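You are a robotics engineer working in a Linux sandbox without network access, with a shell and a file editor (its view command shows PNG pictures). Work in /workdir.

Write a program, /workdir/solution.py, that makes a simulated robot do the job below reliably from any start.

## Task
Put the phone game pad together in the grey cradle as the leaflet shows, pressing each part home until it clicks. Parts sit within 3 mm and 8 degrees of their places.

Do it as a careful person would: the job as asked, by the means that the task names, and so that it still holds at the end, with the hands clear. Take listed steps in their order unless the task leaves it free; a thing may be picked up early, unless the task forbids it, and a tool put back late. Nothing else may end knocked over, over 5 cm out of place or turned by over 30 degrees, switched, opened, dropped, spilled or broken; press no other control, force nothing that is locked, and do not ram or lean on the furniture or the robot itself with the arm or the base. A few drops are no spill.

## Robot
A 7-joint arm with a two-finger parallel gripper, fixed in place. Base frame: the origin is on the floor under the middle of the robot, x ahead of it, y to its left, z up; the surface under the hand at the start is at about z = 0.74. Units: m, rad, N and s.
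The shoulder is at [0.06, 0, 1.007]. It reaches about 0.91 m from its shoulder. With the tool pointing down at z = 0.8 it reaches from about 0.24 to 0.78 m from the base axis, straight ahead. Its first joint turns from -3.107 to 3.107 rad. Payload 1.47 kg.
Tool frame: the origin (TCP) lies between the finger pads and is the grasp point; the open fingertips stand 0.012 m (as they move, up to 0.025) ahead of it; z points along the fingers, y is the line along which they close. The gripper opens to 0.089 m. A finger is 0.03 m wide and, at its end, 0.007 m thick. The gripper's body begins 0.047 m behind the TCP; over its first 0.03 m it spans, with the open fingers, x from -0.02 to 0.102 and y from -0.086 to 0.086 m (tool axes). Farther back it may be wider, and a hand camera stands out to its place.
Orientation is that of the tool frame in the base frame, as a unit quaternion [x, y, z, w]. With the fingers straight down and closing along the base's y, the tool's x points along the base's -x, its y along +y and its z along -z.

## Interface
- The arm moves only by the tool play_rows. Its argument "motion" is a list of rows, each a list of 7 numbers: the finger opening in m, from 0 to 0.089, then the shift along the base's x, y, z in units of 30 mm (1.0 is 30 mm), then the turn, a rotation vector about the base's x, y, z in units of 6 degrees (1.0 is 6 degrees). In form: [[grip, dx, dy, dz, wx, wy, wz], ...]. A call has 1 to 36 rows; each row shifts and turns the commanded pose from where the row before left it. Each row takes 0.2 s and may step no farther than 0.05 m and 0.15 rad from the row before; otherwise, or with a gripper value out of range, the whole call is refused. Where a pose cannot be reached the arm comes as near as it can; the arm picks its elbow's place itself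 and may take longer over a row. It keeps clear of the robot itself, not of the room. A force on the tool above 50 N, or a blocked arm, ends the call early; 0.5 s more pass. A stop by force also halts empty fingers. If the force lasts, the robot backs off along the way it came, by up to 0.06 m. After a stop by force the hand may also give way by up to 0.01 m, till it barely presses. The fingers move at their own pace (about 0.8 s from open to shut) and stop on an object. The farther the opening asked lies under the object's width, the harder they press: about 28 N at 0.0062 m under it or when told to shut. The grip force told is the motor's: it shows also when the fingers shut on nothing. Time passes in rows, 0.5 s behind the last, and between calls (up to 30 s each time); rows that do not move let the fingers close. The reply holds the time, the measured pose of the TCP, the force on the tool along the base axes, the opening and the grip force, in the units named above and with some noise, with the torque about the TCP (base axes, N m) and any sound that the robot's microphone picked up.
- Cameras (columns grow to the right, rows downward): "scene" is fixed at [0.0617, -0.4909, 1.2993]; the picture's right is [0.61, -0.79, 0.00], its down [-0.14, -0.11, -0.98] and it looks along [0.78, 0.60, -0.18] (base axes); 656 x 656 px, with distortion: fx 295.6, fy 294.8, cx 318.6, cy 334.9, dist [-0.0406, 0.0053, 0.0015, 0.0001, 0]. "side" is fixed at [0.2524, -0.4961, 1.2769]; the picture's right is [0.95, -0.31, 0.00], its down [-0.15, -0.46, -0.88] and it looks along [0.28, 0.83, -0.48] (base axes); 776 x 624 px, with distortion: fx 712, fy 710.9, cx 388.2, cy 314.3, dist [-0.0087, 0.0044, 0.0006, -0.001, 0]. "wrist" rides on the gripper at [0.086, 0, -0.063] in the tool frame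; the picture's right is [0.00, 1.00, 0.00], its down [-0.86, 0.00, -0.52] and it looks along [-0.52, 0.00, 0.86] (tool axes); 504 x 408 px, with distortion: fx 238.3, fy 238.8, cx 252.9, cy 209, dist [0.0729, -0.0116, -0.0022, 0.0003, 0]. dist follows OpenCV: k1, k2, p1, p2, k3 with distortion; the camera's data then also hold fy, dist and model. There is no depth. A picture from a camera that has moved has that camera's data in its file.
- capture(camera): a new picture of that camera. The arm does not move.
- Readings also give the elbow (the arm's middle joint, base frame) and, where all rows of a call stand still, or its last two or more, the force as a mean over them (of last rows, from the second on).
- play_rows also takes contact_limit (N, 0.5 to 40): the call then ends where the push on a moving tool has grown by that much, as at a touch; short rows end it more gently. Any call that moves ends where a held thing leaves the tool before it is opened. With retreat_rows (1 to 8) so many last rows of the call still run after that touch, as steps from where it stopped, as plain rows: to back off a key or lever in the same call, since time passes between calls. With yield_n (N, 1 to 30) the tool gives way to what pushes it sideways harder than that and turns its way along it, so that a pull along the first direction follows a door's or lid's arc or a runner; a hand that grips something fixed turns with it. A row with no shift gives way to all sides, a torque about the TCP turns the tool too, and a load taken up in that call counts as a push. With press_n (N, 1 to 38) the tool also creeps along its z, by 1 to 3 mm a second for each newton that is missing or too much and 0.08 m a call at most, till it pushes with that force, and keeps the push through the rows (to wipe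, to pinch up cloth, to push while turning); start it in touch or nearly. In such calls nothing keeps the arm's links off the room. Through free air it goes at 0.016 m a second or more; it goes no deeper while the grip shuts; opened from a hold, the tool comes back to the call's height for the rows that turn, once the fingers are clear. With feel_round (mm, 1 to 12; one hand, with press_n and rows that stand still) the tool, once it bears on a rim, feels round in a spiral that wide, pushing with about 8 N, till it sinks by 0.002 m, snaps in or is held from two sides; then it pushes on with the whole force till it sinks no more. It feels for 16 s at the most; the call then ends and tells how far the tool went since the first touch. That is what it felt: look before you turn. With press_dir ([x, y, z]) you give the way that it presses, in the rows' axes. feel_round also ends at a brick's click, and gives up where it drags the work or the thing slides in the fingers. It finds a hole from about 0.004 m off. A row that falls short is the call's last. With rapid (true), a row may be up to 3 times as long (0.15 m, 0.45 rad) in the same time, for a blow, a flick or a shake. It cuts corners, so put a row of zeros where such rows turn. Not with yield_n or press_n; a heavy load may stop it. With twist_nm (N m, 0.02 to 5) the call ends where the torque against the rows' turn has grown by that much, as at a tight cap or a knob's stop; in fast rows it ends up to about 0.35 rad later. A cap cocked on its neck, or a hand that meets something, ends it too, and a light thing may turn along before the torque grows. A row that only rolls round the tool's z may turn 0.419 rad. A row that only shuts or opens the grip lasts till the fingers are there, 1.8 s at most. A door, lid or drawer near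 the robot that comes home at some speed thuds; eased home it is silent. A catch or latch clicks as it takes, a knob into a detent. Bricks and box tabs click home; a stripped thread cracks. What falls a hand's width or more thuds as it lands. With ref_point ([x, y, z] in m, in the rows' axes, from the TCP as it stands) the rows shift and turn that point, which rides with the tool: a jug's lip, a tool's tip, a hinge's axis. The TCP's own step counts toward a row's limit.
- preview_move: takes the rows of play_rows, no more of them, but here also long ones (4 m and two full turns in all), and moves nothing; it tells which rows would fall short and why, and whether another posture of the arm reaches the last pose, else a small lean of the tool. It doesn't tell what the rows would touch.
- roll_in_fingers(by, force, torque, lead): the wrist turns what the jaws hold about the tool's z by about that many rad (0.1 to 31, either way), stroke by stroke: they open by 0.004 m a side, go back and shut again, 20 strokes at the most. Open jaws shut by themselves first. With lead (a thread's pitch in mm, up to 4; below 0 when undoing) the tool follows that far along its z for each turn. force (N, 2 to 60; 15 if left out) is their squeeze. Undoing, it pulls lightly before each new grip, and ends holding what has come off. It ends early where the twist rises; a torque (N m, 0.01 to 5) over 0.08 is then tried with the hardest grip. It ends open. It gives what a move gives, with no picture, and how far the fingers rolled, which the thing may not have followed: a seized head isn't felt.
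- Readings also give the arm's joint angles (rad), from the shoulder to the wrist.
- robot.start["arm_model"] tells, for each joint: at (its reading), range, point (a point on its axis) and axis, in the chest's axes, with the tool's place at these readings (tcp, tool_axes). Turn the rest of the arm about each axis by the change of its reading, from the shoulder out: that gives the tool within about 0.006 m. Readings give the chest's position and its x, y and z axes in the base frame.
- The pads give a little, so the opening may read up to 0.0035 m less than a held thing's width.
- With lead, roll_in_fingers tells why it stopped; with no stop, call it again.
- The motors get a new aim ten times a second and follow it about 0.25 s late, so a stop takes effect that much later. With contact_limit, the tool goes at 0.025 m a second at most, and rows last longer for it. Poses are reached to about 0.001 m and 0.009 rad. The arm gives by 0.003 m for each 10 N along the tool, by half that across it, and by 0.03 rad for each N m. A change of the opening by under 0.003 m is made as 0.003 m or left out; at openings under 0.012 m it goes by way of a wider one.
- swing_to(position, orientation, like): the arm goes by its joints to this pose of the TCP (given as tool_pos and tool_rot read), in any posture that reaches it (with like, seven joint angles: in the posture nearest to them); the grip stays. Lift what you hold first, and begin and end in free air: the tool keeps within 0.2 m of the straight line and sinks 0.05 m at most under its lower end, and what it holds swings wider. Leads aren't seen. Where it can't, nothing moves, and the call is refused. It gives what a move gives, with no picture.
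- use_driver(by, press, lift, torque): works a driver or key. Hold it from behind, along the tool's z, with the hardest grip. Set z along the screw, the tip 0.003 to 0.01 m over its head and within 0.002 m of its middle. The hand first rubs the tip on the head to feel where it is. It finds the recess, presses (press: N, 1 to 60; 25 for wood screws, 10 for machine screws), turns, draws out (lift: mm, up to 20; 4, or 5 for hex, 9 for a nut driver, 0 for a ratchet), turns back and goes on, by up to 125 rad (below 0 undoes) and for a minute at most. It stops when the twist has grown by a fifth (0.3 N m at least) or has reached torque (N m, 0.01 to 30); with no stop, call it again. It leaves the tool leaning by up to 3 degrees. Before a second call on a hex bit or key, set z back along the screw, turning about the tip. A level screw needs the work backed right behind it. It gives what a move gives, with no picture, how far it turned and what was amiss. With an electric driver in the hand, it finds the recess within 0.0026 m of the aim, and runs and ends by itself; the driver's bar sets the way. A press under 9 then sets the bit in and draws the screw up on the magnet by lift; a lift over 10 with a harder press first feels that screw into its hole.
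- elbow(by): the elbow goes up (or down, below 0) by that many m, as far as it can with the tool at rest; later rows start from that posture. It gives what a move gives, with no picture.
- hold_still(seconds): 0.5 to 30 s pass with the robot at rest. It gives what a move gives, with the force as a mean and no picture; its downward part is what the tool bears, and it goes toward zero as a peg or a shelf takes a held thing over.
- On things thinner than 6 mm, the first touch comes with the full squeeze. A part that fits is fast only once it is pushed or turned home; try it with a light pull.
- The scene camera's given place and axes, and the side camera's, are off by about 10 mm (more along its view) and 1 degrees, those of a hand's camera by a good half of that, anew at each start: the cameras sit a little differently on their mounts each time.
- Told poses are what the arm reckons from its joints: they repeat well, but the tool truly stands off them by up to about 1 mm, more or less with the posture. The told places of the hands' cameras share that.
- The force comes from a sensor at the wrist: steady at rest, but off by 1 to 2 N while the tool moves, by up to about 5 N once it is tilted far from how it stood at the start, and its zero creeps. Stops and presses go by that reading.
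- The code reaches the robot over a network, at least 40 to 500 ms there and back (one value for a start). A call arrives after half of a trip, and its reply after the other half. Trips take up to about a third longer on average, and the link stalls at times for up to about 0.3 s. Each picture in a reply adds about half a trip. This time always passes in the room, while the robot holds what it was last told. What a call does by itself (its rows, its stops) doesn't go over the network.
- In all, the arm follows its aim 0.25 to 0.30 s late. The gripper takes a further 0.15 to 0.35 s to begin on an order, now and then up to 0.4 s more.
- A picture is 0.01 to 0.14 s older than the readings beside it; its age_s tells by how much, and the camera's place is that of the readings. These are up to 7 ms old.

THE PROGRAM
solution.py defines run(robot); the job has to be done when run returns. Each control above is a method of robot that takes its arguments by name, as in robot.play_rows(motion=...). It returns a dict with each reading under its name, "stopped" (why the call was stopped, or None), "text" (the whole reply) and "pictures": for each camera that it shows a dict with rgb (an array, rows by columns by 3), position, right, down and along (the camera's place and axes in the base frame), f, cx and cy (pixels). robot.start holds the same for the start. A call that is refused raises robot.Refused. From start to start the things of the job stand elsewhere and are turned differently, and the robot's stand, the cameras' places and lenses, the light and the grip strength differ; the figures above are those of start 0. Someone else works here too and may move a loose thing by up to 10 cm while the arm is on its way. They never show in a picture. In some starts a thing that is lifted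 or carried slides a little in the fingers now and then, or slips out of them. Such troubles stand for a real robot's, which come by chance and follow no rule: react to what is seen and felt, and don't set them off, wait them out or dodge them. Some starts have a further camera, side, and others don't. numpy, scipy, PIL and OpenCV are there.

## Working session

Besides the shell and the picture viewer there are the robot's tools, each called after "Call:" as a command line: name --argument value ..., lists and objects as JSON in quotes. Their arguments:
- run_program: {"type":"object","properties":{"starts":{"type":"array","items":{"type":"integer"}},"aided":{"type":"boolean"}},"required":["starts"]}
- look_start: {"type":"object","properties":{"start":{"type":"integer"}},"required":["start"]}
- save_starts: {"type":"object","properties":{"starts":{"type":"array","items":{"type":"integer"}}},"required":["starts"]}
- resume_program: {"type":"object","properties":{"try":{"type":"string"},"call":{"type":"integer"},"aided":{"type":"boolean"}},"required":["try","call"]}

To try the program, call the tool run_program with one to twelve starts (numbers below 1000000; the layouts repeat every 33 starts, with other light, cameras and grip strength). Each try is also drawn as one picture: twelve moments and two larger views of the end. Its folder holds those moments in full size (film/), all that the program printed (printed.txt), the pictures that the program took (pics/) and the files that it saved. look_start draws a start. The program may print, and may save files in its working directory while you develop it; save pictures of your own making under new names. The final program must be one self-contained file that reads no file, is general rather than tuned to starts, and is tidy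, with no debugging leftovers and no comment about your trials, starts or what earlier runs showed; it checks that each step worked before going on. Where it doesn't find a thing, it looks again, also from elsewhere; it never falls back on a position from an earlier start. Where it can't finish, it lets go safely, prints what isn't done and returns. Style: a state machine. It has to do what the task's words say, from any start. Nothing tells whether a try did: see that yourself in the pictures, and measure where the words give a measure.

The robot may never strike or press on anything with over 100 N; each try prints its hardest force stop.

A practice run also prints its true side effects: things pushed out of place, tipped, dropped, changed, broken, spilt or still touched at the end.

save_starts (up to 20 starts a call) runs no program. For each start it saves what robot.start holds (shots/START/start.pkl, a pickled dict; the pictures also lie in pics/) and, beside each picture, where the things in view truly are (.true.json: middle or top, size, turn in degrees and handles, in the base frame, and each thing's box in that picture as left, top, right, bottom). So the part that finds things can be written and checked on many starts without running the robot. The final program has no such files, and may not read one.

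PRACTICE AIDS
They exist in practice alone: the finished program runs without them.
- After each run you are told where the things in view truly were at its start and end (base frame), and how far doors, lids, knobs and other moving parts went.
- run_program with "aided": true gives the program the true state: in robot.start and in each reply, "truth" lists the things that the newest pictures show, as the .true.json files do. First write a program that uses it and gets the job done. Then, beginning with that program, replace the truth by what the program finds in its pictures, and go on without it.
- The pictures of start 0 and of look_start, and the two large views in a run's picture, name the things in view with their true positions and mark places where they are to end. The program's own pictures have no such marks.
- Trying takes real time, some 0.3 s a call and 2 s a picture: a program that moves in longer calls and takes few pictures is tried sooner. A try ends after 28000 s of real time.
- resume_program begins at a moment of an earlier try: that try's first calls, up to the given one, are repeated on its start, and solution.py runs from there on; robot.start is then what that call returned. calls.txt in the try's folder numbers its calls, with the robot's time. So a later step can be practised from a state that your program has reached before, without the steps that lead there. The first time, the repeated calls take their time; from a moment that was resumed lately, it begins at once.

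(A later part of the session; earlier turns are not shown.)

```bash
cd /workdir && cat src/a_*.py src/b_*.py
```

```text
"""Assembles the phone game pad in its cradle, in the order of the leaflet.

Every part has a small solid model. The hand camera is calibrated on the cradle, parts are
found by colour and placed by fitting their model's edges to the pictures, grasps are chosen
against a model of the bench, and a state machine picks, seats and checks one part at a time.
Models and seats are given in mm; everything else is in m, rad and N.
"""
import itertools
from collections import namedtuple
from enum import Enum, auto

import cv2
import numpy as np
from scipy.spatial.transform import Rotation

MM = 1e-3
DEG = np.pi / 180
UP = np.array([0.0, 0.0, 1.0])


# ---------------------------------------------------------------- poses (4 x 4 matrices)

def pose(position=(0, 0, 0), rotation=None):
    T = np.eye(4)
    T[:3, 3] = position
    if rotation is not None:
        T[:3, :3] = rotation
    return T


def shift(x=0.0, y=0.0, z=0.0):
    return pose((x, y, z))


def turn(x=0.0, y=0.0, z=0.0):
    return pose(rotation=cv2.Rodrigues(np.array([x, y, z], float))[0])


def nudge(step):
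    """The pose of a shift and a rotation vector."""
    return shift(*step[:3]) @ turn(*step[3:6])


def inverse(T):
    return pose(-T[:3, 3] @ T[:3, :3], T[:3, :3].T)


def apply(T, points):
    return np.asarray(points) @ T[:3, :3].T + T[:3, 3]


def rotation_between(A, B):
    """The rotation vector, in base axes, that turns pose A into pose B."""
    return Rotation.from_matrix(B[:3, :3] @ A[:3, :3].T).as_rotvec()


def distance(A, B):
    return float(np.linalg.norm(A[:3, 3] - B[:3, 3]))


def yaw_of(T):
    return float(np.arctan2(T[1, 0], T[0, 0]))


def tilt_of(T):
    return float(np.arccos(np.clip(T[2, 2], -1, 1)))


def wrap(angle, period=2 * np.pi):
    return (angle + period / 2) % period - period / 2


def unit(v):
    return v / np.maximum(np.linalg.norm(v, axis=-1, keepdims=True), 1e-12)


def solve(residuals, x, sigma, scale=0.5, rounds=4):
    """Robust least squares from x on, for parameters with the given prior spread round zero."""
    sigma = np.asarray(sigma, float)
    for _ in range(rounds):
        r, weight = residuals(x)
        J = np.stack([(residuals(x + 1e-5 * e)[0] - r) / 1e-5 for e in np.eye(len(x))], 1)
        weight = weight / (1 + (r / scale) ** 2) / scale ** 2
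        H = J.T @ (J * weight[:, None]) + np.diag(sigma ** -2.0)
        x = x - np.linalg.solve(H, J.T @ (r * weight) + x / sigma ** 2)
    return x


# ---------------------------------------------------------------- solid models

class Block:
    """An upright convex piece, in mm: a disc (size is one number) or a rounded box.

    It may taper to the size `top`, which `skew` sets off. A `cut` block is taken out of the
    blocks listed before it.
    """

    def __init__(self, size, z, paint, at=(0, 0), corner=0, top=None, skew=(0, 0), cut=False):
        self.paint, self.cut = paint, cut
        rims = self.outline(size, corner), self.outline(size if top is None else top, corner) + skew
        rims = [np.c_[rim + at, np.full(len(rim), height)] * MM for rim, height in zip(rims, z)]
        self.vertices = np.vstack(rims)
        sides = unit(np.cross(np.roll(rims[0], -1, 0) - rims[0], rims[1] - rims[0]))
        self.normals = np.vstack([sides, UP, -UP])
        self.offsets = np.r_[np.sum(sides * rims[0], 1), z[1] * MM, -z[0] * MM]

    @staticmethod
    def outline(size, corner):
        if np.isscalar(size):
            a = np.arange(16) * np.pi / 8
            return np.c_[np.cos(a), np.sin(a)] * size * 0.506
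        points = []
        for k, signs in enumerate([(1, 1), (-1, 1), (-1, -1), (1, -1)]):
            for a in (k + np.linspace(0, 1, 4 if corner else 1)) * np.pi / 2:
                points.append((np.array(size) / 2 - corner) * signs
                              + corner * np.array([np.cos(a), np.sin(a)]))
        return np.array(points)


class Solid:
    """A body made of blocks, with ray casting and the edges that a camera can see."""

    def __init__(self, *blocks, spacing=2.0):
        self.blocks = blocks
        self.vertices = np.vstack([b.vertices for b in blocks])
        self.normals = np.vstack([b.normals for b in blocks])
        self.offsets = np.concatenate([b.offsets for b in blocks])
        self.first = np.cumsum([0] + [len(b.offsets) for b in blocks])[:-1]
        self.filled = np.array([not b.cut for b in blocks])
        self.paints = np.array([b.paint for b in blocks] + [""])
        self.hull = np.vstack([b.vertices for b in blocks if not b.cut])
        self.low, self.high = self.hull.min(0), self.hull.max(0)
        self.centre = (self.low + self.high) / 2
        self.radius = float(np.linalg.norm(self.hull - self.centre, axis=1).max())
        self.marks = self._mark_edges(spacing * MM)

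    def _mark_edges(self, spacing):
        """Rows of (vertex, vertex, fraction, face, face); the faces flank an upright edge."""
        marks, base = [], 0
        for block, face in zip(self.blocks, self.first):
            n = len(block.vertices) // 2
            for rim in (0, n):
                ring = block.vertices[rim:rim + n]
                run = np.r_[0, np.cumsum(np.linalg.norm(np.roll(ring, -1, 0) - ring, axis=1))]
                count = max(8, round(run[-1] / spacing))
                for u in np.interp((np.arange(count) + 0.4) / count * run[-1], run, range(n + 1)):
                    marks.append((base + rim + int(u), base + rim + (int(u) + 1) % n, u % 1, 0, 0))
            count = round((block.vertices[n, 2] - block.vertices[0, 2]) / spacing)
            for k, step in itertools.product(range(n), range(count)):
                marks.append((base + k, base + n + k, (step + 0.5) / count,
                              face + k, face + (k - 1) % n))
            base += 2 * n
        marks = np.array(marks)
        points = self.mark_points(marks)[0]
        around = np.array(list(itertools.product((-1, 1), repeat=3))) * 0.04 * MM
        return marks[np.any([self.contains(points + d) for d in around], 0)]

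    def mark_points(self, marks):
        a, b = self.vertices[marks[:, 0].astype(int)], self.vertices[marks[:, 1].astype(int)]
        return a + (b - a) * marks[:, 2:3], unit(b - a)

    def _last_block(self, within):
        return within.shape[-1] - 1 - np.argmax(within[..., ::-1], -1)

    def contains(self, points):
        within = np.maximum.reduceat(points @ self.normals.T - self.offsets, self.first, 1) < 0
        return within.any(1) & self.filled[self._last_block(within)]

    def cast(self, eye, rays):
        """For each ray from the eye: the distance to the body (inf for a miss) and the block."""
        slope = (rays @ self.normals.T).astype(np.float32)
        slope[np.abs(slope) < 1e-9] = 1e-9
        t = (self.offsets - self.normals @ eye).astype(np.float32) / slope
        enter = np.maximum.reduceat(np.where(slope < 0, t, -np.inf), self.first, 1)
        leave = np.minimum.reduceat(np.where(slope > 0, t, np.inf), self.first, 1)
        hits = np.where(self.filled, enter, leave) + 5e-6
        within = (hits[:, :, None] > enter[:, None]) & (hits[:, :, None] < leave[:, None])
        block = self._last_block(within)
        hits[~(within.any(2) & self.filled[block] & (enter < leave) & (hits > 0))] = np.inf
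        rows, nearest = np.arange(len(rays)), hits.argmin(1)
        depth = hits[rows, nearest]
        return depth, np.where(np.isfinite(depth), block[rows, nearest], -1)

    def edges(self, eye, pixel):
        """The edge marks seen from the eye, with the paints either side and if that is a top."""
        facing = self.normals @ eye > self.offsets
        a, b = self.marks[:, 3].astype(int), self.marks[:, 4].astype(int)
        marks = self.marks[(a == b) | (facing[a] != facing[b])]
        points, tangents = self.mark_points(marks)
        ranges = np.linalg.norm(points - eye, axis=1)
        rays = unit(points - eye)
        seen = (self.cast(eye, rays)[0] > ranges - 0.4 * MM) \
            & (np.abs(np.sum(rays * tangents, 1)) < 0.95)
        marks, points, tangents, ranges, rays = (v[seen] for v in (marks, points, tangents, ranges, rays))
        across = unit(np.cross(rays, tangents))
        sides = []
        for sign in (-1, 1):
            beside = unit(rays + sign * pixel * across)
            depth, block = self.cast(eye, beside)
            reach = np.minimum(depth, 10.0)
            level = np.abs(eye[2] + beside[:, 2] * reach - points[:, 2]) < 0.12 * MM
            sides.append((self.paints[block], level, reach - ranges))
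        (paint_a, level_a, gap_a), (paint_b, level_b, gap_b) = sides
        differ = (paint_a != paint_b) | (level_a != level_b) | (np.abs(gap_a - gap_b) > 3 * MM)
        allowed = np.where(marks[:, 3] == marks[:, 4], 2.5, 7) * MM
        keep = differ & (np.minimum(np.abs(gap_a), np.abs(gap_b)) < allowed)
        return Edges(marks[keep], points[keep], tangents[keep], across[keep],
                     np.stack([paint_a, paint_b], 1)[keep], np.stack([level_a, level_b], 1)[keep])


Edges = namedtuple("Edges", "marks points tangents across paints level")


# ---------------------------------------------------------------- the parts and their seats
# The pad frame lies on the bench under the middle of the cradle: x runs along the cradle
# and y toward its CLIP SIDE. Each model stands on z = 0 the way it sits in the pad.

def mirrored(x, y):
    return [(x, y), (-x, y)]


def corners(x, y):
    return mirrored(x, y) + mirrored(x, -y)


BUTTON_PLACES = {"orange": (46, 14), "teal": (66, 14), "white": (42, -8), "purple": (62, -8)}

UPRIGHT, UPSIDE_DOWN = np.eye(4), turn(x=np.pi)
ON_FRONT, ON_BACK, ON_END = turn(x=np.pi / 2), turn(x=-np.pi / 2), turn(y=np.pi / 2)


class Kind:
    """A kind of part. The fingers take it by its first block.

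    turns: how many ways round it fits (0: any way); rests: how it can lie on the bench;
    floors: the heights in mm of what it may lie on (bench, card, riser); drop: how many mm above
    its seat it may be let go.
    """

    def __init__(self, name, turns, *blocks, spacing=1.2, rests=(UPRIGHT,), floors=(0, 4), drop=0):
        self.name, self.turns, self.rests, self.drop = name, turns, rests, drop * MM
        self.solid = Solid(*blocks, spacing=spacing)
        self.floors = np.array(floors) * MM

    def resting(self, rest, place, yaw):
        """Its pose when it lies on a point with its middle above it."""
        under = np.r_[apply(rest, self.solid.centre)[:2], apply(rest, self.solid.hull)[:, 2].min()]
        return shift(*place) @ turn(z=yaw) @ shift(*-under) @ rest

    def yaws(self, rest, step):
        """The yaws at which a resting pose looks different."""
        period = 2 * np.pi if abs(rest[2, 2]) < 0.99 else 2 * np.pi / self.turns if self.turns else step
        return np.arange(0, period - 1e-6, step)


def button(colour, width, height):
    paint = "pale" if colour == "white" else colour
    return Kind(colour + " button", 0, Block(width, (0, height), paint), spacing=1.0, rests=(UPRIGHT, ON_FRONT))


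CRADLE = Kind(
    "cradle", 1,
    Block((196, 96), (0, 11.8), "grey", corner=6),
    Block((56.2, 11.4), (11.8, 11.95), "white", at=(0, 41.05)),
    *[Block(6.4, (11.8, 12.6), "white", at=at) for at in corners(89.5, 39)],
    *[Block((20, 8), (11.8, 18.2), "grey", at=at) for at in corners(44, 33.5)],
    *[Block((20, 8), (18.2, 20), "grey", at=at, top=(20, 6.2), skew=(0, np.copysign(0.9, at[1])))
      for at in corners(44, 33.5)],
    *[Block((8, 16), (11.8, 18.2), "grey", at=at) for at in mirrored(81.5, 0)],
    *[Block((8, 16), (18.2, 20), "grey", at=at, top=(6.2, 16), skew=(np.copysign(0.9, at[0]), 0))
      for at in mirrored(81.5, 0)],
    spacing=3)
HOLDER = Kind(
    "clip holder", 2,
    Block((42, 19.2), (0, 13), "any", corner=2),
    Block((30.4, 7.4), (13, 13.05), "black"))
LEAFLET = Kind(
    "leaflet", 1,
    *[Block((108, 102), (-2, 0), "any", at=(x, y)) for x in (-162, -54, 54, 162) for y in (51, 153, 255)],
    spacing=20)
SHELL = Kind(
    "shell", 1,
    Block((154, 58), (0, 11.5), "black", corner=12.5),
    Block((150, 53.5), (11.5, 13), "black", corner=10.5),
    Block((147, 50), (4.5, 13), "black", corner=8.5, cut=True),
    Block((50.8, 32.6), (2, 4.5), "black", cut=True),
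    *[Block((14.8, 24.6), (2, 4.5), "black", at=at, cut=True) for at in mirrored(53, 0)],
    *[Block(7, (4.5, 14.3), "black", at=at) for at in mirrored(38, 11) + mirrored(38, -13)],
    *[Block(4, (14.3, 17.5), "white", at=at) for at in mirrored(38, 11)],
    *[Block(4, (17.5, 20), "white", at=at, top=1.5) for at in mirrored(38, 11)],
    spacing=2)
MOTOR = Kind(
    "motor", 2,
    Block((13.8, 23.8), (0, 10.6), "black", corner=1.5),
    Block((9, 12), (10.6, 10.7), "white"),
    *[Block((9, 3.3), (10.6, 10.7), "yellow", at=(0, y)) for y in (-9, 9)],
    rests=(UPRIGHT, ON_END, ON_FRONT, UPSIDE_DOWN))
CELL = Kind(
    "cell", 2,
    Block((50, 32), (0, 6.8), "pale"),
    *[Block((6.4, 32), (6.8, 6.9), "yellow", at=at) for at in mirrored(21.8, 0)],
    spacing=2, floors=(0, 4, 12), drop=1.5)
BOARD = Kind(
    "board", 1,
    Block((128, 42), (0, 1.5), "blue", corner=8),
    Block((10, 10), (1.5, 1.8), "black", at=(0, 12)),
    *[Block((20.7, 20.7), (1.5, 4.5), "white", at=at) for at in mirrored(21, -9)],
    *[Block((15.7, 15.7), (1.5, 4.5), "white", at=at, cut=True) for at in mirrored(21, -9)],
    *[Block(6.2, (1.5, 1.6), "yellow", at=at)
      for at in ((-54, 4), (46, 13), (56, 11), (42, -8), (58, -8), (0, 2))],
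    spacing=2, floors=(0, 4, 12), drop=4.5)
STICK = Kind(
    "stick module", 4,
    Block((14.8, 14.8), (0, 10), "pale"),
    Block((11, 11), (10, 10.1), "green"),
    Block(4, (10, 16), "pale"),
    rests=(UPRIGHT, ON_FRONT))
COVER = Kind(
    "cover", 1,
    Block((154, 58), (0, 17.5), "yellow", corner=12.4),
    *[Block(22.6, (0, 17.5), "yellow", at=at, cut=True) for at in mirrored(21, -9)],
    *[Block(10.4, (13, 17.5), "yellow", at=at, cut=True) for at in BUTTON_PLACES.values()],
    Block(9.4, (13, 17.5), "yellow", at=(0, 7), cut=True),
    Block((12.4, 12.4), (13, 17.5), "yellow", at=(-53.3, 1.8), cut=True),
    Block((22.6, 7), (13, 17.5), "yellow", at=(0, 21), cut=True),
    spacing=2)
KEY = Kind(
    "steering key", 4,
    Block((23.8, 23.8), (5.6, 12.7), "black", corner=5),
    Block((11, 11), (0, 5.6), "black"),
    *[Block(4.5, (12.7, 12.8), "grey", at=at) for at in ((8, 0), (-8, 0), (0, 8), (0, -8))],
    rests=(UPRIGHT, turn(x=40 * DEG), UPSIDE_DOWN))
CAP = Kind(
    "thumb cap", 0,
    Block(18.8, (14, 18), "black"),
    Block(10, (11.5, 14), "black", top=18.8),
    Block(10, (9, 11.5), "black"),
    Block(19.9, (2, 9), "black", top=10),
    Block(19.9, (0, 2), "black"),
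    rests=(UPRIGHT, ON_FRONT, UPSIDE_DOWN))
CLIP = Kind(
    "phone clip", 1,
    Block((29.8, 5.8), (5.2, 88), "black"),
    Block((22, 5.4), (0, 5.2), "black"),
    *[Block((28.6, 11.5), z, "orange", at=(0, -8.65)) for z in ((13.9, 18.3), (83.6, 88))],
    spacing=2, rests=(ON_FRONT, ON_BACK, ON_END, inverse(ON_END)))
RED_BUTTON = button("red", 8.8, 11)
BUTTONS = {paint: button(paint, 10, 11.6) for paint in BUTTON_PLACES}

Step = namedtuple("Step", "kind seat")


def step(part, x, y, z):
    return Step(part, shift(x * MM, y * MM, z * MM))


STEPS = [
    step(SHELL, 0, 0, 12),
    step(MOTOR, -53, 0, 14), step(MOTOR, 53, 0, 14), step(CELL, 0, 0, 14),
    step(BOARD, 0, 0, 26.3),
    step(STICK, -21, -9, 27.8), step(STICK, 21, -9, 27.8),
    step(COVER, 0, 0, 24),
    step(RED_BUTTON, 0, 7, 37), step(KEY, -53.6, 2, 37),
    *[step(BUTTONS[paint], *at, 37) for paint, at in BUTTON_PLACES.items()],
    step(CAP, -21, -9, 39), step(CAP, 21, -9, 39),
    step(CLIP, 0, 21, 36),
]

WIDEST = 0.089


def fingertip(opening):
    """How far the fingertips stand ahead of the TCP; the linkage advances them as they close."""
    return np.sqrt(0.055 ** 2 - (opening / 2 - 0.009) ** 2) - 0.03004


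def fingers(opening):
    """The two fingers in the tool frame."""
    tip, half = fingertip(opening) / MM, opening / 2 / MM
    return Solid(*[Block((width, outer - inner), (tip - back, tip - front), "any",
                         at=(0, side * (half + (inner + outer) / 2)))
                   for side in (-1, 1)
                   for width, inner, outer, front, back in ((31, -0.3, 7.5, -0.4, 39),
                                                            (26, 7, 15, 8, 39),
                                                            (38, 2, 50, 38, 75))],
                 spacing=50)
```

```bash
cd /workdir && cat src/h_*.py
```

```text
# ---------------------------------------------------------------- the job

# Views of the cradle for the calibration: yaw against the pad frame and slant in degrees, distance
CALIBRATION_VIEWS = [(180, 10, 0.16), (180, 62, 0.17), (240, 35, 0.17), (120, 62, 0.17),
                     (60, 62, 0.17), (0, 10, 0.16), (0, 62, 0.17), (-60, 35, 0.17)]
BENCH_AREA = (-0.44, 0.42), (-0.32, 0.27)
SEARCH_ORDER = [SHELL, COVER, BOARD, CELL, CLIP, KEY, STICK, CAP, MOTOR, RED_BUTTON, *BUTTONS.values()]
PARENTS = {MOTOR: SHELL, CELL: SHELL, BOARD: SHELL, COVER: SHELL, STICK: BOARD, SHELL: CRADLE}
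HOVER = 22 * MM
MOST_SETBACKS = 10


class State(Enum):
    CALIBRATE = auto()
    SURVEY = auto()
    LOCATE = auto()
    PICK = auto()
    CARRY = auto()
    SET_DOWN = auto()
    SEAT = auto()
    INSPECT = auto()
    PRESS = auto()
    ADVANCE = auto()
    RECOVER = auto()
    FINISH = auto()
    DONE = auto()


class Job:
    """The state machine. Each state is a method that does its work and gives the next state."""

    def __init__(self, robot):
        self.robot = robot
        self.arm = Arm(robot)
        self.pilot = Pilot(self.arm)
        self.pad = self.grey = None
        self.fixtures, self.seated, self.loose = [], [], []
        self.surveys = 0
        self.begin_step()

    def begin_step(self):
        self.part = None    # the part for this step, where it was last seen
        self.plan = None
        self.hold = None    # the tool's pose in the frame of the part, while it is held
        self.failed = []    # tool poses of grasps that came to nothing
        self.setbacks = self.misses = 0

    def run(self, state=State.CALIBRATE):
        while state is not State.DONE:
            try:
                state = getattr(self, state.name.lower())()
            except (Setback, self.robot.Refused) as setback:
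                print(f"{state.name.lower()} ({self.kind.name}): {setback}")
                self.setbacks += 1
                state = State.RECOVER if self.setbacks <= MOST_SETBACKS + 2 else State.DONE
        left = [step.kind.name for step in STEPS[len(self.seated):]]
        print("Not done: " + ", ".join(left) if left else "The game pad is put together.")

    # ---- what is known

    @property
    def step(self):
        return STEPS[min(len(self.seated), len(STEPS) - 1)]

    @property
    def kind(self):
        return self.step.kind

    @property
    def others(self):
        return self.fixtures + self.seated + self.loose

    @property
    def assembly(self):
        """The pad frame as the shell has it, which has a little play in the cradle."""
        return self.seated[0].pose @ inverse(STEPS[0].seat) if self.seated else self.pad

    @property
    def seat_pose(self):
        return self.assembly @ self.step.seat

    @property
    def latched(self):
        return self.arm.sounds[-1:] == ["snap"]

    def holding(self):
        return self.hold is not None and self.arm.opening > self.plan.grasp.width - 4.5 * MM

    def airspace(self):
        lying = [self.part] if self.part and self.hold is None else []
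        return Relief(self.pad, self.others + lying, CLUTTER)

    def planner(self):
        return Planner(self.arm.kinematics, self.pad, self.others)

    # ---- looking

    def see(self, point, reach, slant, **wishes):
        relief = self.airspace()
        self.arm.grip = WIDEST
        self.pilot.travel(self.pilot.viewpoint(point, reach, slant * DEG, relief, **wishes), relief)
        return self.arm.look()

    def place_cradle(self, pad, doubt=0.0):
        """Takes this for the pad frame; the leaflet stands somewhere behind it."""
        self.pad = pad
        self.fixtures = [Thing(CRADLE, pad)] + [Thing(LEAFLET, pad @ shift(x, -doubt) @ LEAFLET_STAND)
                                                for x in (-0.09, 0.09)]

    def measure(self):
        """Takes two close views of where the part is expected and updates its pose."""
        kind, centre, covers = self.kind, middle(self.part), solids(self.others)
        reach = 0.13 + kind.solid.radius / 2
        views = [self.see(centre, reach, 20)]
        views.append(self.see(centre, reach, 45, unlike=[unit(centre - views[0].eye)]))
        if np.all(np.abs(apply(inverse(self.pad), centre)[:2]) < CRADLE.solid.high[:2]):
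            T, support = examine(kind, self.part.pose, views, covers)
            found = support > 0.25
        else:
            evidences = [Evidence(view, self.grey, self.others) for view in views]
            T, support = refine(kind, np.r_[centre[:2], self.pad[2, 3]], evidences, covers)
            T, found = settle(kind, T, views, self.pad[2, 3], covers), support > 0.8
        self.part = Thing(kind, T) if found else None
        if not found:
            raise Setback("it is not where it was expected")

    def sight_seat(self, view, covers):
        """The seat as this view has it, which cancels the arm's own error."""
        sigma = [MM, MM, LOCKED, LOCKED, LOCKED, 0.005]
        drift = fit(CRADLE.solid, self.pad, [view], sigma, covers=covers + solids(self.seated)).pose @ inverse(self.pad)
        for parent in self.seated:
            if parent.kind is PARENTS.get(self.kind, COVER):
                rest = solids(thing for thing in self.seated if thing is not parent)
                found = fit(parent.kind.solid, drift @ parent.pose, [view], np.multiply(sigma, 0.4),
                            reaches=(2, 1.5), covers=covers + rest + solids(self.fixtures[:1]))
                drift = found.pose @ inverse(parent.pose)
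        return drift @ self.seat_pose

    # ---- the states

    def calibrate(self):
        """Finds the cradle from afar, then works out the hand camera's mount from views of it."""
        cameras = sorted(self.robot.start["pictures"])
        camera = cameras[self.setbacks % len(cameras)]
        self.place_cradle(spot_cradle(View(self.robot.capture(camera=camera)["pictures"][camera])).pose, 0.04)
        self.arm.mount = np.eye(4)
        views = [self.see(self.pad[:3, 3], 0.26, 15, facing=yaw_of(self.pad) + np.pi)]
        seen = [fit_cradle(views[0], self.pad, 0.07, 6 * DEG)]
        if seen[0].support < 0.3:
            raise Setback("the cradle was not found")
        self.place_cradle(shift(*seen[0].pose[:2, 3], BENCH_HEIGHT) @ turn(z=yaw_of(seen[0].pose)))
        for yaw, slant, reach in CALIBRATION_VIEWS:
            views.append(self.see(self.pad[:3, 3] + 0.012 * UP, reach, slant, facing=yaw_of(self.pad) + yaw * DEG))
            seen.append(fit_cradle(views[-1], self.pad, 0.03, 3 * DEG))
        self.arm.mount, pad, error = calibrate(views, [found.pose for found in seen])
        if error > 0.5:
            raise Setback("the views of the cradle disagree")
        self.place_cradle(pad)
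        for view in views:
            view.pose = view.pose @ self.arm.mount
        self.grey = cradle_grey(views, pad)
        return State.SURVEY

    def survey(self):
        """Looks over the whole bench, each time from other places, and finds all loose parts."""
        self.part, self.loose = None, []
        stagger = 0.03 * (0, 1, -1)[self.surveys % 3]
        self.surveys += 1
        xs = np.linspace(0.33, -0.33, 4) + stagger
        views = [self.see(apply(self.pad, (x, y - stagger / 2, 0)), 0.25, 15, aside=30 * DEG)
                 for y, row in ((0.17, xs), (0, xs[::-1]), (-0.18, xs)) for x in row]
        evidences = [Evidence(view, self.grey, self.fixtures[:1] + self.seated) for view in views]
        last = find_leaflet(evidences, self.pad)
        self.fixtures = [thing for thing in self.fixtures if thing.kind is not LEAFLET] + [last]
        for kind in sorted([step.kind for step in STEPS[len(self.seated):]], key=SEARCH_ORDER.index):
            for evidence in evidences:
                evidence.explain(last.kind.solid, last.pose)
            last = Thing(kind, find(kind, evidences, self.pad, BENCH_AREA).pose)
            self.loose.append(last)
            if kind is CELL:
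                self.fixtures[1:-1] = find_holder(last, evidences)
        return State.LOCATE

    def locate(self):
        """Measures the part for this step from close by and plans how to take it."""
        if self.part is None:
            self.part = self.loose.pop([thing.kind for thing in self.loose].index(self.kind))
        self.measure()
        planner = self.planner()
        self.plan = planner.direct(self.part, self.seat_pose, self.failed) \
            or planner.staged(self.part, self.seat_pose, self.failed)
        if self.plan is None:
            raise Setback("there is no way to take it")
        return State.PICK

    def pick(self):
        """Goes above the part, makes sure that it is still there, and takes it."""
        arm, grasp, solid = self.arm, self.plan.grasp, self.kind.solid
        arm.grip = min(WIDEST, grasp.opening + 0.025)
        self.pilot.travel(shift(z=0.03) @ grasp.tool, self.airspace())
        view = arm.look()
        found = fit(solid, self.part.pose, [view], level_sigma(self.kind, self.part.pose, MM),
                    covers=solids(self.others))
        if found.support < 0.2 or distance(found.pose, self.part.pose) > 2.5 * MM:
            raise Setback("it has moved")
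        target = found.pose @ inverse(self.part.pose) @ grasp.tool
        self.part = Thing(self.kind, found.pose)
        self.failed.append(grasp.tool)
        arm.set_grip(grasp.opening)
        arm.move(shift(z=0.012) @ target, contact_limit=8)
        if not arm.reading["stopped"]:
            arm.move(target, stride=0.004, contact_limit=4, rest=1)
        if distance(arm.tool, target) > 2.5 * MM:
            arm.go(shift(z=0.03) @ arm.aim)
            raise Setback("the fingers met something")
        arm.set_grip(0)
        if not -4.5 * MM < arm.opening - grasp.width < 2 * MM:
            self.let_go(max(arm.opening, grasp.width))
            raise Setback("the fingers did not close on it")
        error = inverse(target) @ arm.tool
        self.hold = hold_of(grasp) @ shift(error[0, 3], 0, error[2, 3])
        arm.look()
        return State.CARRY

    def let_go(self, width):
        self.hold = None
        self.arm.set_grip(width + 3 * MM)
        self.arm.go(shift(z=0.035) @ self.arm.aim)

    def carry(self):
        """Takes the part above its goal and looks how it now sits in the fingers."""
        arm, solid = self.arm, self.kind.solid
        self.pilot.travel(shift(z=HOVER) @ self.plan.goal @ self.hold, self.airspace(),
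                          apply(inverse(self.hold), solid.hull))
        view = arm.look()
        if not self.holding():
            raise Setback("it slipped out of the fingers")
        expected = view.tool @ inverse(self.hold)
        found = fit(solid, expected, [view], level_sigma(self.kind, expected, MM))
        self.hold = inverse(found.pose) @ view.tool
        if not self.plan.home:
            return State.SET_DOWN
        way_round = pose(rotation=(inverse(self.seat_pose) @ self.plan.goal)[:3, :3])
        self.socket = self.sight_seat(view, [(solid, found.pose)]) @ way_round
        return State.SEAT

    def set_down(self):
        """Lowers the part until it touches the bench and lets it go there."""
        arm = self.arm
        arm.move(shift(z=-0.004) @ self.plan.goal @ self.hold, stride=0.003, contact_limit=2)
        self.part = Thing(self.kind, arm.tool @ inverse(self.hold))
        self.let_go(self.plan.grasp.width + SPARE - 3 * MM)
        return State.LOCATE

    def push_home(self, forces):
        for force in forces:
            if not self.latched:
                self.arm.press(force, yield_n=1.5)

    def seat(self):
        """Lowers the part into its seat and presses it until it clicks."""
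        arm, kind = self.arm, self.kind
        target = self.socket @ self.hold
        arm.sounds.clear()
        arm.go(shift(z=HOVER - 2 * MM) @ target)
        arm.move(shift(z=-0.004) @ target, stride=0.002, contact_limit=2)
        clicks = kind is not SHELL and not kind.drop
        if self.misses:
            arm.press(10, feel_round=2.5)
        self.push_home((5, 10, 16, 24, 32) if clicks else (4,))
        if not self.holding():
            raise Setback("it slipped out of the fingers")
        short = arm.tool[2, 3] - target[2, 3]
        if not self.latched and (clicks or short > kind.drop + 2 * MM):
            self.misses += 1
            arm.go(shift(z=HOVER) @ target)
            raise Setback("it did not go in")
        self.part = Thing(kind, arm.tool @ inverse(self.hold))
        self.let_go(self.plan.grasp.width)
        return State.ADVANCE if self.latched else State.INSPECT

    def inspect(self):
        """Looks at a part that was let go without a click."""
        self.measure()
        offset = inverse(self.seat_pose) @ self.part.pose
        askew = wrap(yaw_of(offset), 2 * np.pi / self.kind.turns) if self.kind.turns else 0
        if np.linalg.norm(offset[:2, 3]) > 2 * MM or offset[2, 3] > (2 if self.kind is SHELL else 5) * MM \
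                or tilt_of(offset) > 8 * DEG or abs(askew) > 5 * DEG:
            raise Setback("it does not lie in its seat")
        return State.ADVANCE if self.kind is SHELL else State.PRESS

    def press(self):
        """Presses a part that lies in its seat home with the shut fingertips."""
        arm = self.arm
        target = self.planner().push(Thing(self.kind, self.seat_pose))
        arm.grip = 0
        self.pilot.travel(shift(z=HOVER) @ target, self.airspace())
        arm.move(shift(z=-0.008) @ target, stride=0.002, contact_limit=2)
        self.push_home((10, 16, 24, 32))
        arm.go(shift(z=0.03) @ target)
        if not self.latched:
            raise Setback("it did not click")
        return State.ADVANCE

    def advance(self):
        """Books the part as seated and turns to the next step."""
        home = self.seat_pose
        if self.kind is SHELL:
            home = shift(*self.part.pose[:2, 3], home[2, 3]) @ turn(z=yaw_of(self.part.pose))
        self.seated.append(Thing(self.kind, home))
        self.begin_step()
        return State.LOCATE if len(self.seated) < len(STEPS) else State.FINISH

    def recover(self):
        """Chooses where to take up the work again after a setback."""
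        if self.hold is not None and not self.holding():
            self.part = self.hold = None
        if self.setbacks > MOST_SETBACKS:
            return State.FINISH
        if self.grey is None:
            return State.CALIBRATE
        if self.hold is not None:
            return State.CARRY
        return State.LOCATE if self.part else State.SURVEY

    def finish(self):
        """Puts down whatever is still held and takes the hand clear."""
        arm = self.arm
        if self.holding():
            arm.move(shift(z=-0.15) @ arm.aim, stride=0.005, contact_limit=2)
            self.let_go(self.plan.grasp.width)
        arm.move(shift(z=0.08) @ arm.aim)
        return State.DONE


def run(robot):
    Job(robot).run()
```

```bash
cd /workdir && cat src/e_*.py src/f_*.py
```

```text
# ---------------------------------------------------------------- the arm

POINTING_DOWN = turn(y=np.pi)
CAMERA_IN_TOOL = shift(0.0863, 0, -0.0637) @ turn(y=-0.5433) @ turn(z=np.pi / 2)


def hand_down(yaw, lean=0.0):
    """The tool pointing down with its camera looking along `yaw`, leaning that way by `lean`."""
    return turn(z=yaw) @ turn(y=-lean) @ POINTING_DOWN


class Setback(Exception):
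    """Something did not go as planned."""


class Kinematics:
    """The arm's model, for many postures at a time."""

    def __init__(self, start):
        model = start["arm_model"]
        chest = pose(start["chest position"], np.array(start["chest axes"]).T)
        self.rest, self.limits = np.array(model["at"]), np.array(model["range"])
        self.points = apply(chest, model["point"])
        self.axes = unit(np.array(model["axis"]) @ chest[:3, :3].T)
        self.crosses = [np.cross(np.eye(3), axis) for axis in self.axes]
        axes = Rotation.from_matrix(np.array(model["tool_axes"]).T).as_matrix()
        self.tool = chest @ pose(model["tcp"], axes)
        self.shoulder = self.points[1]

    def forward(self, joints):
        """Tool poses, and a point and the direction of each joint's axis."""
        T = np.tile(np.eye(4), (len(joints), 1, 1))
        points, axes = [], []
        for angle, point, axis, K in zip((joints - self.rest).T, self.points, self.axes, self.crosses):
            points.append(T[:, :3, :3] @ point + T[:, :3, 3])
            axes.append(T[:, :3, :3] @ axis)
            link = np.tile(np.eye(4), (len(joints), 1, 1))
            link[:, :3, :3] += np.sin(angle)[:, None, None] * K + (1 - np.cos(angle))[:, None, None] * (K @ K)
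            link[:, :3, 3] = point - link[:, :3, :3] @ point
            T = T @ link
        return T @ self.tool, np.stack(points, 1), np.stack(axes, 1)

    def postures(self, targets):
        """Elbow-up joint angles for each tool pose, and whether they reach it with some room."""
        wrists = np.array([[0, 1.2, 0], [0, -0.7, 0], [1.4, 0.6, -1.4], [-1.4, 0.6, 1.4],
                           [2.6, 0.6, -2.6], [-2.6, 0.6, 2.6]])
        count = len(targets)
        targets = np.repeat(np.array(targets), len(wrists), 0)
        flanges = targets[:, :3, 3] - 0.25 * targets[:, :3, 2] - self.shoulder
        joints = np.c_[np.tile([0, 0.5, 0, 1.8], (len(targets), 1)), np.tile(wrists, (count, 1))]
        joints[:, 0] = np.arctan2(flanges[:, 1], flanges[:, 0])
        joints[:, 6] += np.pi + joints[:, 0] - np.arctan2(-targets[:, 0, 1], targets[:, 1, 1])
        lowest, highest = self.limits[:6, 0] + 0.08, self.limits[:6, 1] - 0.08
        lowest[3] = 0.65
        for _ in range(40):
            tools, points, axes = self.forward(joints)
            turns = Rotation.from_matrix(targets[:, :3, :3] @ tools[:, :3, :3].transpose(0, 2, 1))
            error = np.c_[targets[:, :3, 3] - tools[:, :3, 3], 0.3 * turns.as_rotvec()]
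            Jt = np.concatenate([np.cross(axes, tools[:, None, :3, 3] - points), 0.3 * axes], 2)
            J = Jt.transpose(0, 2, 1)
            upright = -0.3 * joints[..., None] * (np.arange(7) == 2)[:, None]
            gain = np.linalg.solve(J @ Jt + 2e-5 * np.eye(6), error[..., None] - J @ upright)
            change = (upright + Jt @ gain)[..., 0]
            joints += change * 0.3 / np.maximum(np.abs(change).max(1, keepdims=True), 0.3)
            joints[:, :6] = np.clip(joints[:, :6], lowest, highest)
        joints[:, 6] = wrap(joints[:, 6])
        reached = (np.linalg.norm(error, axis=1) < 0.5 * MM) & (np.abs(joints[:, 2]) < 0.8) \
            & (np.abs(joints[:, 6]) < self.limits[6, 1] - 0.12) & (points[:, 5, 2] > BENCH_HEIGHT + 0.1)
        strain = 3 * np.abs(joints[:, 2]) + 0.3 * np.abs(joints[:, 4]) + 100 * ~reached
        best = strain.reshape(count, -1).argmin(1) + len(wrists) * np.arange(count)
        return joints[best], reached[best]

    def reaches(self, targets):
        """Whether the poses can be reached with a little to spare; like ones are solved once."""
        targets = np.array(targets).reshape(-1, 4, 4)
        targets[:, :3, 3] += 0.008 * unit(targets[:, :3, 3] - self.shoulder)
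        near = np.linalg.norm(targets[:, :3, 3] - 0.27 * targets[:, :3, 2] - self.shoulder, axis=1) < 0.8
        if near.any():
            _, first, alike = np.unique(np.round(targets[near, :3].reshape(-1, 12) * 100), axis=0,
                                        return_index=True, return_inverse=True)
            near[near] = self.postures(targets[near][first])[1][alike.ravel()]
        return near


class Arm:
    """The robot's controls in terms of poses.

    `aim` is the commanded pose, from which rows count; `tool` is the measured one.
    """

    def __init__(self, robot):
        self.robot = robot
        self.reading = robot.start
        self.kinematics = Kinematics(robot.start)
        self.aim = self.tool
        self.grip = WIDEST
        self.mount = np.eye(4)
        self.sounds = []

    @property
    def tool(self):
        return pose(self.reading["tool_pos"], Rotation.from_quat(self.reading["tool_rot"]).as_matrix())

    @property
    def joints(self):
        return np.array(self.reading["joint angles"])

    @property
    def opening(self):
        return self.reading["opening"]

    def note(self, reading):
        self.reading = reading
        self.sounds += [reading["heard"]] if reading.get("heard") else []
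        return reading["stopped"]

    def row(self, offset=np.zeros(3), rotation=np.zeros(3)):
        return [float(v) for v in (self.grip, *offset / 0.03, *rotation / (6 * DEG))]

    def move(self, *targets, stride=0.045, rest=0, **options):
        """Goes through the poses in straight lines and tells why it was stopped, if it was."""
        rows = []
        for target in targets:
            offset, rotation = target[:3, 3] - self.aim[:3, 3], rotation_between(self.aim, target)
            count = int(max(np.linalg.norm(offset) / stride, np.linalg.norm(rotation) / 0.145)) + 1
            rows += [self.row(offset / count, rotation / count)] * count
            self.aim = target
        rows += [self.row()] * rest
        for first in range(0, len(rows), 36):
            if self.note(self.robot.play_rows(motion=rows[first:first + 36], **options)):
                break
        if self.reading["stopped"] or distance(self.aim, self.tool) > 1.5 * MM:
            self.aim = self.tool
        return self.reading["stopped"]

    def go(self, *targets, **options):
        """A move that nothing is expected to stop."""
        if self.move(*targets, **options):
            raise Setback(self.reading["stopped"])

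    def is_at(self, target):
        return distance(self.tool, target) < 3 * MM and np.linalg.norm(rotation_between(self.tool, target)) < 0.03

    def swing(self, target, joints):
        stopped = self.note(self.robot.swing_to(
            position=target[:3, 3].tolist(), like=joints.tolist(),
            orientation=Rotation.from_matrix(target[:3, :3]).as_quat().tolist()))
        self.aim = self.tool if stopped else target
        if stopped:
            raise Setback(stopped)

    def press(self, force, rows=5, **options):
        self.note(self.robot.play_rows(motion=[self.row()] * rows, press_n=force,
                                       press_dir=[0, 0, -1], **options))
        self.aim = self.tool

        self.grip = float(np.clip(opening, 0, WIDEST))
        self.note(self.robot.play_rows(motion=[self.row()]))

    def look(self):
        """A picture of the hand camera, placed by the tool's reading and the calibrated mount."""
        view = View(self.robot.capture(camera="wrist")["pictures"]["wrist"])
        view.tool = pose(self.tool[:3, 3], view.pose[:3, :3] @ CAMERA_IN_TOOL[:3, :3].T)
        view.pose = view.tool @ CAMERA_IN_TOOL @ self.mount
        view.covers = [(fingers(self.opening), view.tool)]
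        return view


# ---------------------------------------------------------------- room to move

CLUTTER = 0.026  # no loose thing on the bench is taller than this


def lattice(xs, ys, zs):
    return np.array(list(itertools.product(xs, ys, zs)), float) * MM


def hand_outline(opening):
    """Points on the outside of the hand in the tool frame: on the fingertips, and farther back."""
    tip, half = fingertip(opening) / MM, opening / 2 / MM
    faces = [side * (half + depth) for side in (-1, 1) for depth in (0.3, 3.5, 7)]
    ribs = [side * (half + depth) for side in (-1, 1) for depth in (10, 13.5)]
    tips = np.vstack([lattice(np.linspace(-15, 15, 13), faces, [tip]),
                      lattice((-15, 15), faces, tip - np.arange(3, 38, 3)),
                      lattice(np.linspace(-11, 11, 9), ribs, [tip - 9]),
                      lattice((-11, 11), ribs, tip - np.arange(12, 38, 4))])
    body = np.vstack([lattice((-12, 0, 12), np.linspace(-half - 14, half + 14, 9), [tip - 40]),
                      lattice((-8, 8), (-half - 25, half + 25), [tip - 55]),
                      lattice((-8, 8), (-half - 38, half + 38), (tip - 70, tip - 90)),
                      lattice((-18, 0, 18), np.linspace(-48, 48, 7), [-47]),
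                      lattice((-32, 32), (-45, -15, 15, 45), (-80, -115, -150)),
                      lattice((-42, 0, 42), (-42, 0, 42), (-170, -210, -250)),
                      lattice((-60,), (-14, 14), (-80, -120)),
                      lattice((80, 95, 112), (-12, 12), (-55, -75, -92)),
                      lattice((50, 65), (0,), (-90,))])
    return tips, body


class Relief:
    """The heights of everything on the bench, on a grid of 1 mm in the pad frame."""

    CORNER = np.array([-0.8, -0.7])
    SHAPE = (1400, 1600)

    def __init__(self, pad, things, floor=0.0):
        self.to_pad = inverse(pad)
        x, y = (start + MM * np.arange(count) for start, count in zip(self.CORNER, self.SHAPE[::-1]))
        heights = np.full(self.SHAPE, floor, np.float32)
        heights[np.ix_(y > -0.06, x > 0.405)] = max(floor, CLUTTER)
        heights[:, x < -0.445] = heights[y > 0.44] = 1.0
        for solid, T in solids(things):
            self.stamp(heights, solid, self.to_pad @ T)
        self.near = cv2.dilate(heights, np.ones((3, 3), np.uint8))
        self.wide = cv2.dilate(heights, np.ones((19, 19), np.uint8))

    def stamp(self, heights, solid, T):
        cells = self.cells(apply(T, solid.hull))
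        low, high = cells.min(0), cells.max(0) + 1
        ground = grid(*[self.CORNER[k] + MM * np.arange(low[k], high[k]) for k in (0, 1)])
        own = np.zeros(ground.shape[:2], np.float32)
        for block in solid.blocks:
            points, normals = apply(T, block.vertices), block.normals @ T[:3, :3].T
            outline = cv2.convexHull(self.cells(points) - low)
            inside = cv2.fillConvexPoly(np.zeros(own.shape, np.uint8), outline, 1) > 0
            if not block.cut:
                up = normals[:, 2] > 0.3
                tops = (block.offsets[up] + (T[:3, 3] - ground[inside]) @ normals[up].T) / normals[up, 2]
                own[inside] = np.maximum(own[inside], np.minimum(tops.min(1), points[:, 2].max()))
            elif tilt_of(T) < 3 * DEG:
                own[inside] = points[:, 2].min()
        patch = heights[low[1]:high[1], low[0]:high[0]]
        np.maximum(patch, own, out=patch)

    def cells(self, points):
        cells = np.round((points[..., :2] - self.CORNER) / MM).astype(np.int32)
        return np.clip(cells, 0, np.array(self.SHAPE[::-1], np.int32) - 1)

    def gap(self, poses, points, wide=False):
        """For each pose: how high the lowest of the points that ride on it is over what is below."""
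        poses = self.to_pad @ np.asarray(poses)
        placed = points @ poses[:, :3, :3].transpose(0, 2, 1) + poses[:, None, :3, 3]
        cells = self.cells(placed)
        heights = (self.wide if wide else self.near)[cells[..., 1], cells[..., 0]]
        return (placed[..., 2] - heights).min(1)

    def hand_gap(self, tools, opening):
        tips, body = hand_outline(opening)
        return np.minimum(self.gap(tools, tips), self.gap(tools, body, wide=True) - 3 * MM)


class Pilot:
    """Takes the hand from place to place over the relief."""

    def __init__(self, arm):
        self.arm = arm
        self.kinematics = arm.kinematics

    def travel(self, target, relief, load=np.zeros((0, 3))):
        """Goes to a pose, no higher than needed; `load` are points of a held part in the tool frame."""
        arm = self.arm
        outline = np.vstack([*hand_outline(arm.opening), *hand_outline(max(arm.grip, arm.opening)), load])
        goal = self.kinematics.postures([target])[0][0]
        change = np.abs(goal - arm.joints)
        if max(2 * change[2], change[4]) < 1.3:
            arm.go(*self.route(target, goal, relief, outline), target, rest=1)
        if not arm.is_at(target):
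            self.swing(target, relief, outline)
            arm.go(target, rest=1)
        if not arm.is_at(target):
            raise Setback("the arm fell short")

    def swing(self, target, relief, outline):
        """Changes the arm's posture by its joints, in a few strokes, ending above the target."""
        arm = self.arm
        for rise in np.arange(0.02, 0.3, 0.02):
            joints = np.linspace(arm.joints, self.kinematics.postures([shift(z=rise) @ target])[0][0], 25)
            sweep = self.kinematics.forward(joints)[0]
            sweep[:, 2, 3] += np.linspace(rise, 0, 25)
            if relief.gap(sweep, outline, wide=True).min() > 0.03:
                break
        arm.go(shift(z=rise) @ arm.aim)
        stroke = 24 // min(4, 1 + int(np.ptp(joints, axis=0).max() / 1.8))
        for k in range(stroke, 25, stroke):
            arm.swing(sweep[k], joints[k])

    def route(self, target, goal, relief, outline):
        """Poses on a straight way that turn as the joints would, lifted clear of the relief."""
        start, ends = self.arm.aim, np.array([self.arm.joints, goal])
        count = int(max(distance(start, target) / 0.04, np.abs(ends[1] - ends[0]).max() / 0.13)) + 2
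        way = self.kinematics.forward(np.linspace(*ends, count))[0]
        way[0], way[-1] = start, target
        way[:, :3, 3] = np.linspace(start[:3, 3], target[:3, 3], count)
        radii = np.linalg.norm(way[:, :2, 3], axis=1, keepdims=True)
        way[1:-1, :2, 3] *= np.maximum(1, min(0.36, radii[0, 0], radii[-1, 0]) / radii[1:-1])
        lift = np.clip(0.01 - relief.gap(way, outline, wide=True), 0, 0.3)
        heights = np.pad(way[:, 2, 3] + lift, 1, mode="edge")
        around = np.max([heights[:-2], heights[1:-1], heights[2:]], 0)
        lifted = np.convolve(lift > 0, np.ones(3))[1:-1] > 0
        way[lifted, 2, 3] = around[lifted]
        return way

    def viewpoint(self, point, reach, slant, relief, unlike=(), facing=None, aside=22.5 * DEG):
        """A reachable tool pose that shows the point from about that far and that slant.

        The line of sight differs from those in `unlike`; `facing` is a yaw to prefer, and `aside`
        an angle between the line of sight and the fingers.
        """
        tools, costs = [], []
        for yaw, lean, off_axis, stretch in itertools.product(
                np.arange(0, 360, 15) * DEG, np.arange(-30, 61, 15) * DEG, (15 * DEG, 30 * DEG), (1, 1.25, 1.6)):
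            tool = hand_down(yaw, lean)
            sight = tool[:3, :3] @ (-np.sin(off_axis), 0, np.cos(off_axis))
            tool[:3, 3] = point - sight * reach * stretch - tool[:3, :3] @ CAMERA_IN_TOOL[:3, 3]
            likeness = sum(max(0, 45 * DEG - np.arccos(np.clip(sight @ other, -1, 1))) for other in unlike)
            turned = np.linalg.norm(rotation_between(self.arm.aim, tool)) if facing is None \
                else 4 * abs(wrap(yaw - facing))
            tools.append(tool)
            costs.append(abs(np.arccos(-sight[2]) - slant) + 2 * likeness + 0.15 * turned
                         + 0.3 * abs(lean) + stretch + abs(off_axis - aside))
        tools = np.array(tools)[np.argsort(costs)]
        tools = tools[relief.hand_gap(tools, WIDEST) > 0.015]
        for first in range(0, len(tools), 40):
            reached = self.kinematics.postures(tools[first:first + 40])[1]
            if reached.any():
                return tools[first + reached.argmax()]
        raise Setback("the camera cannot get there")
```

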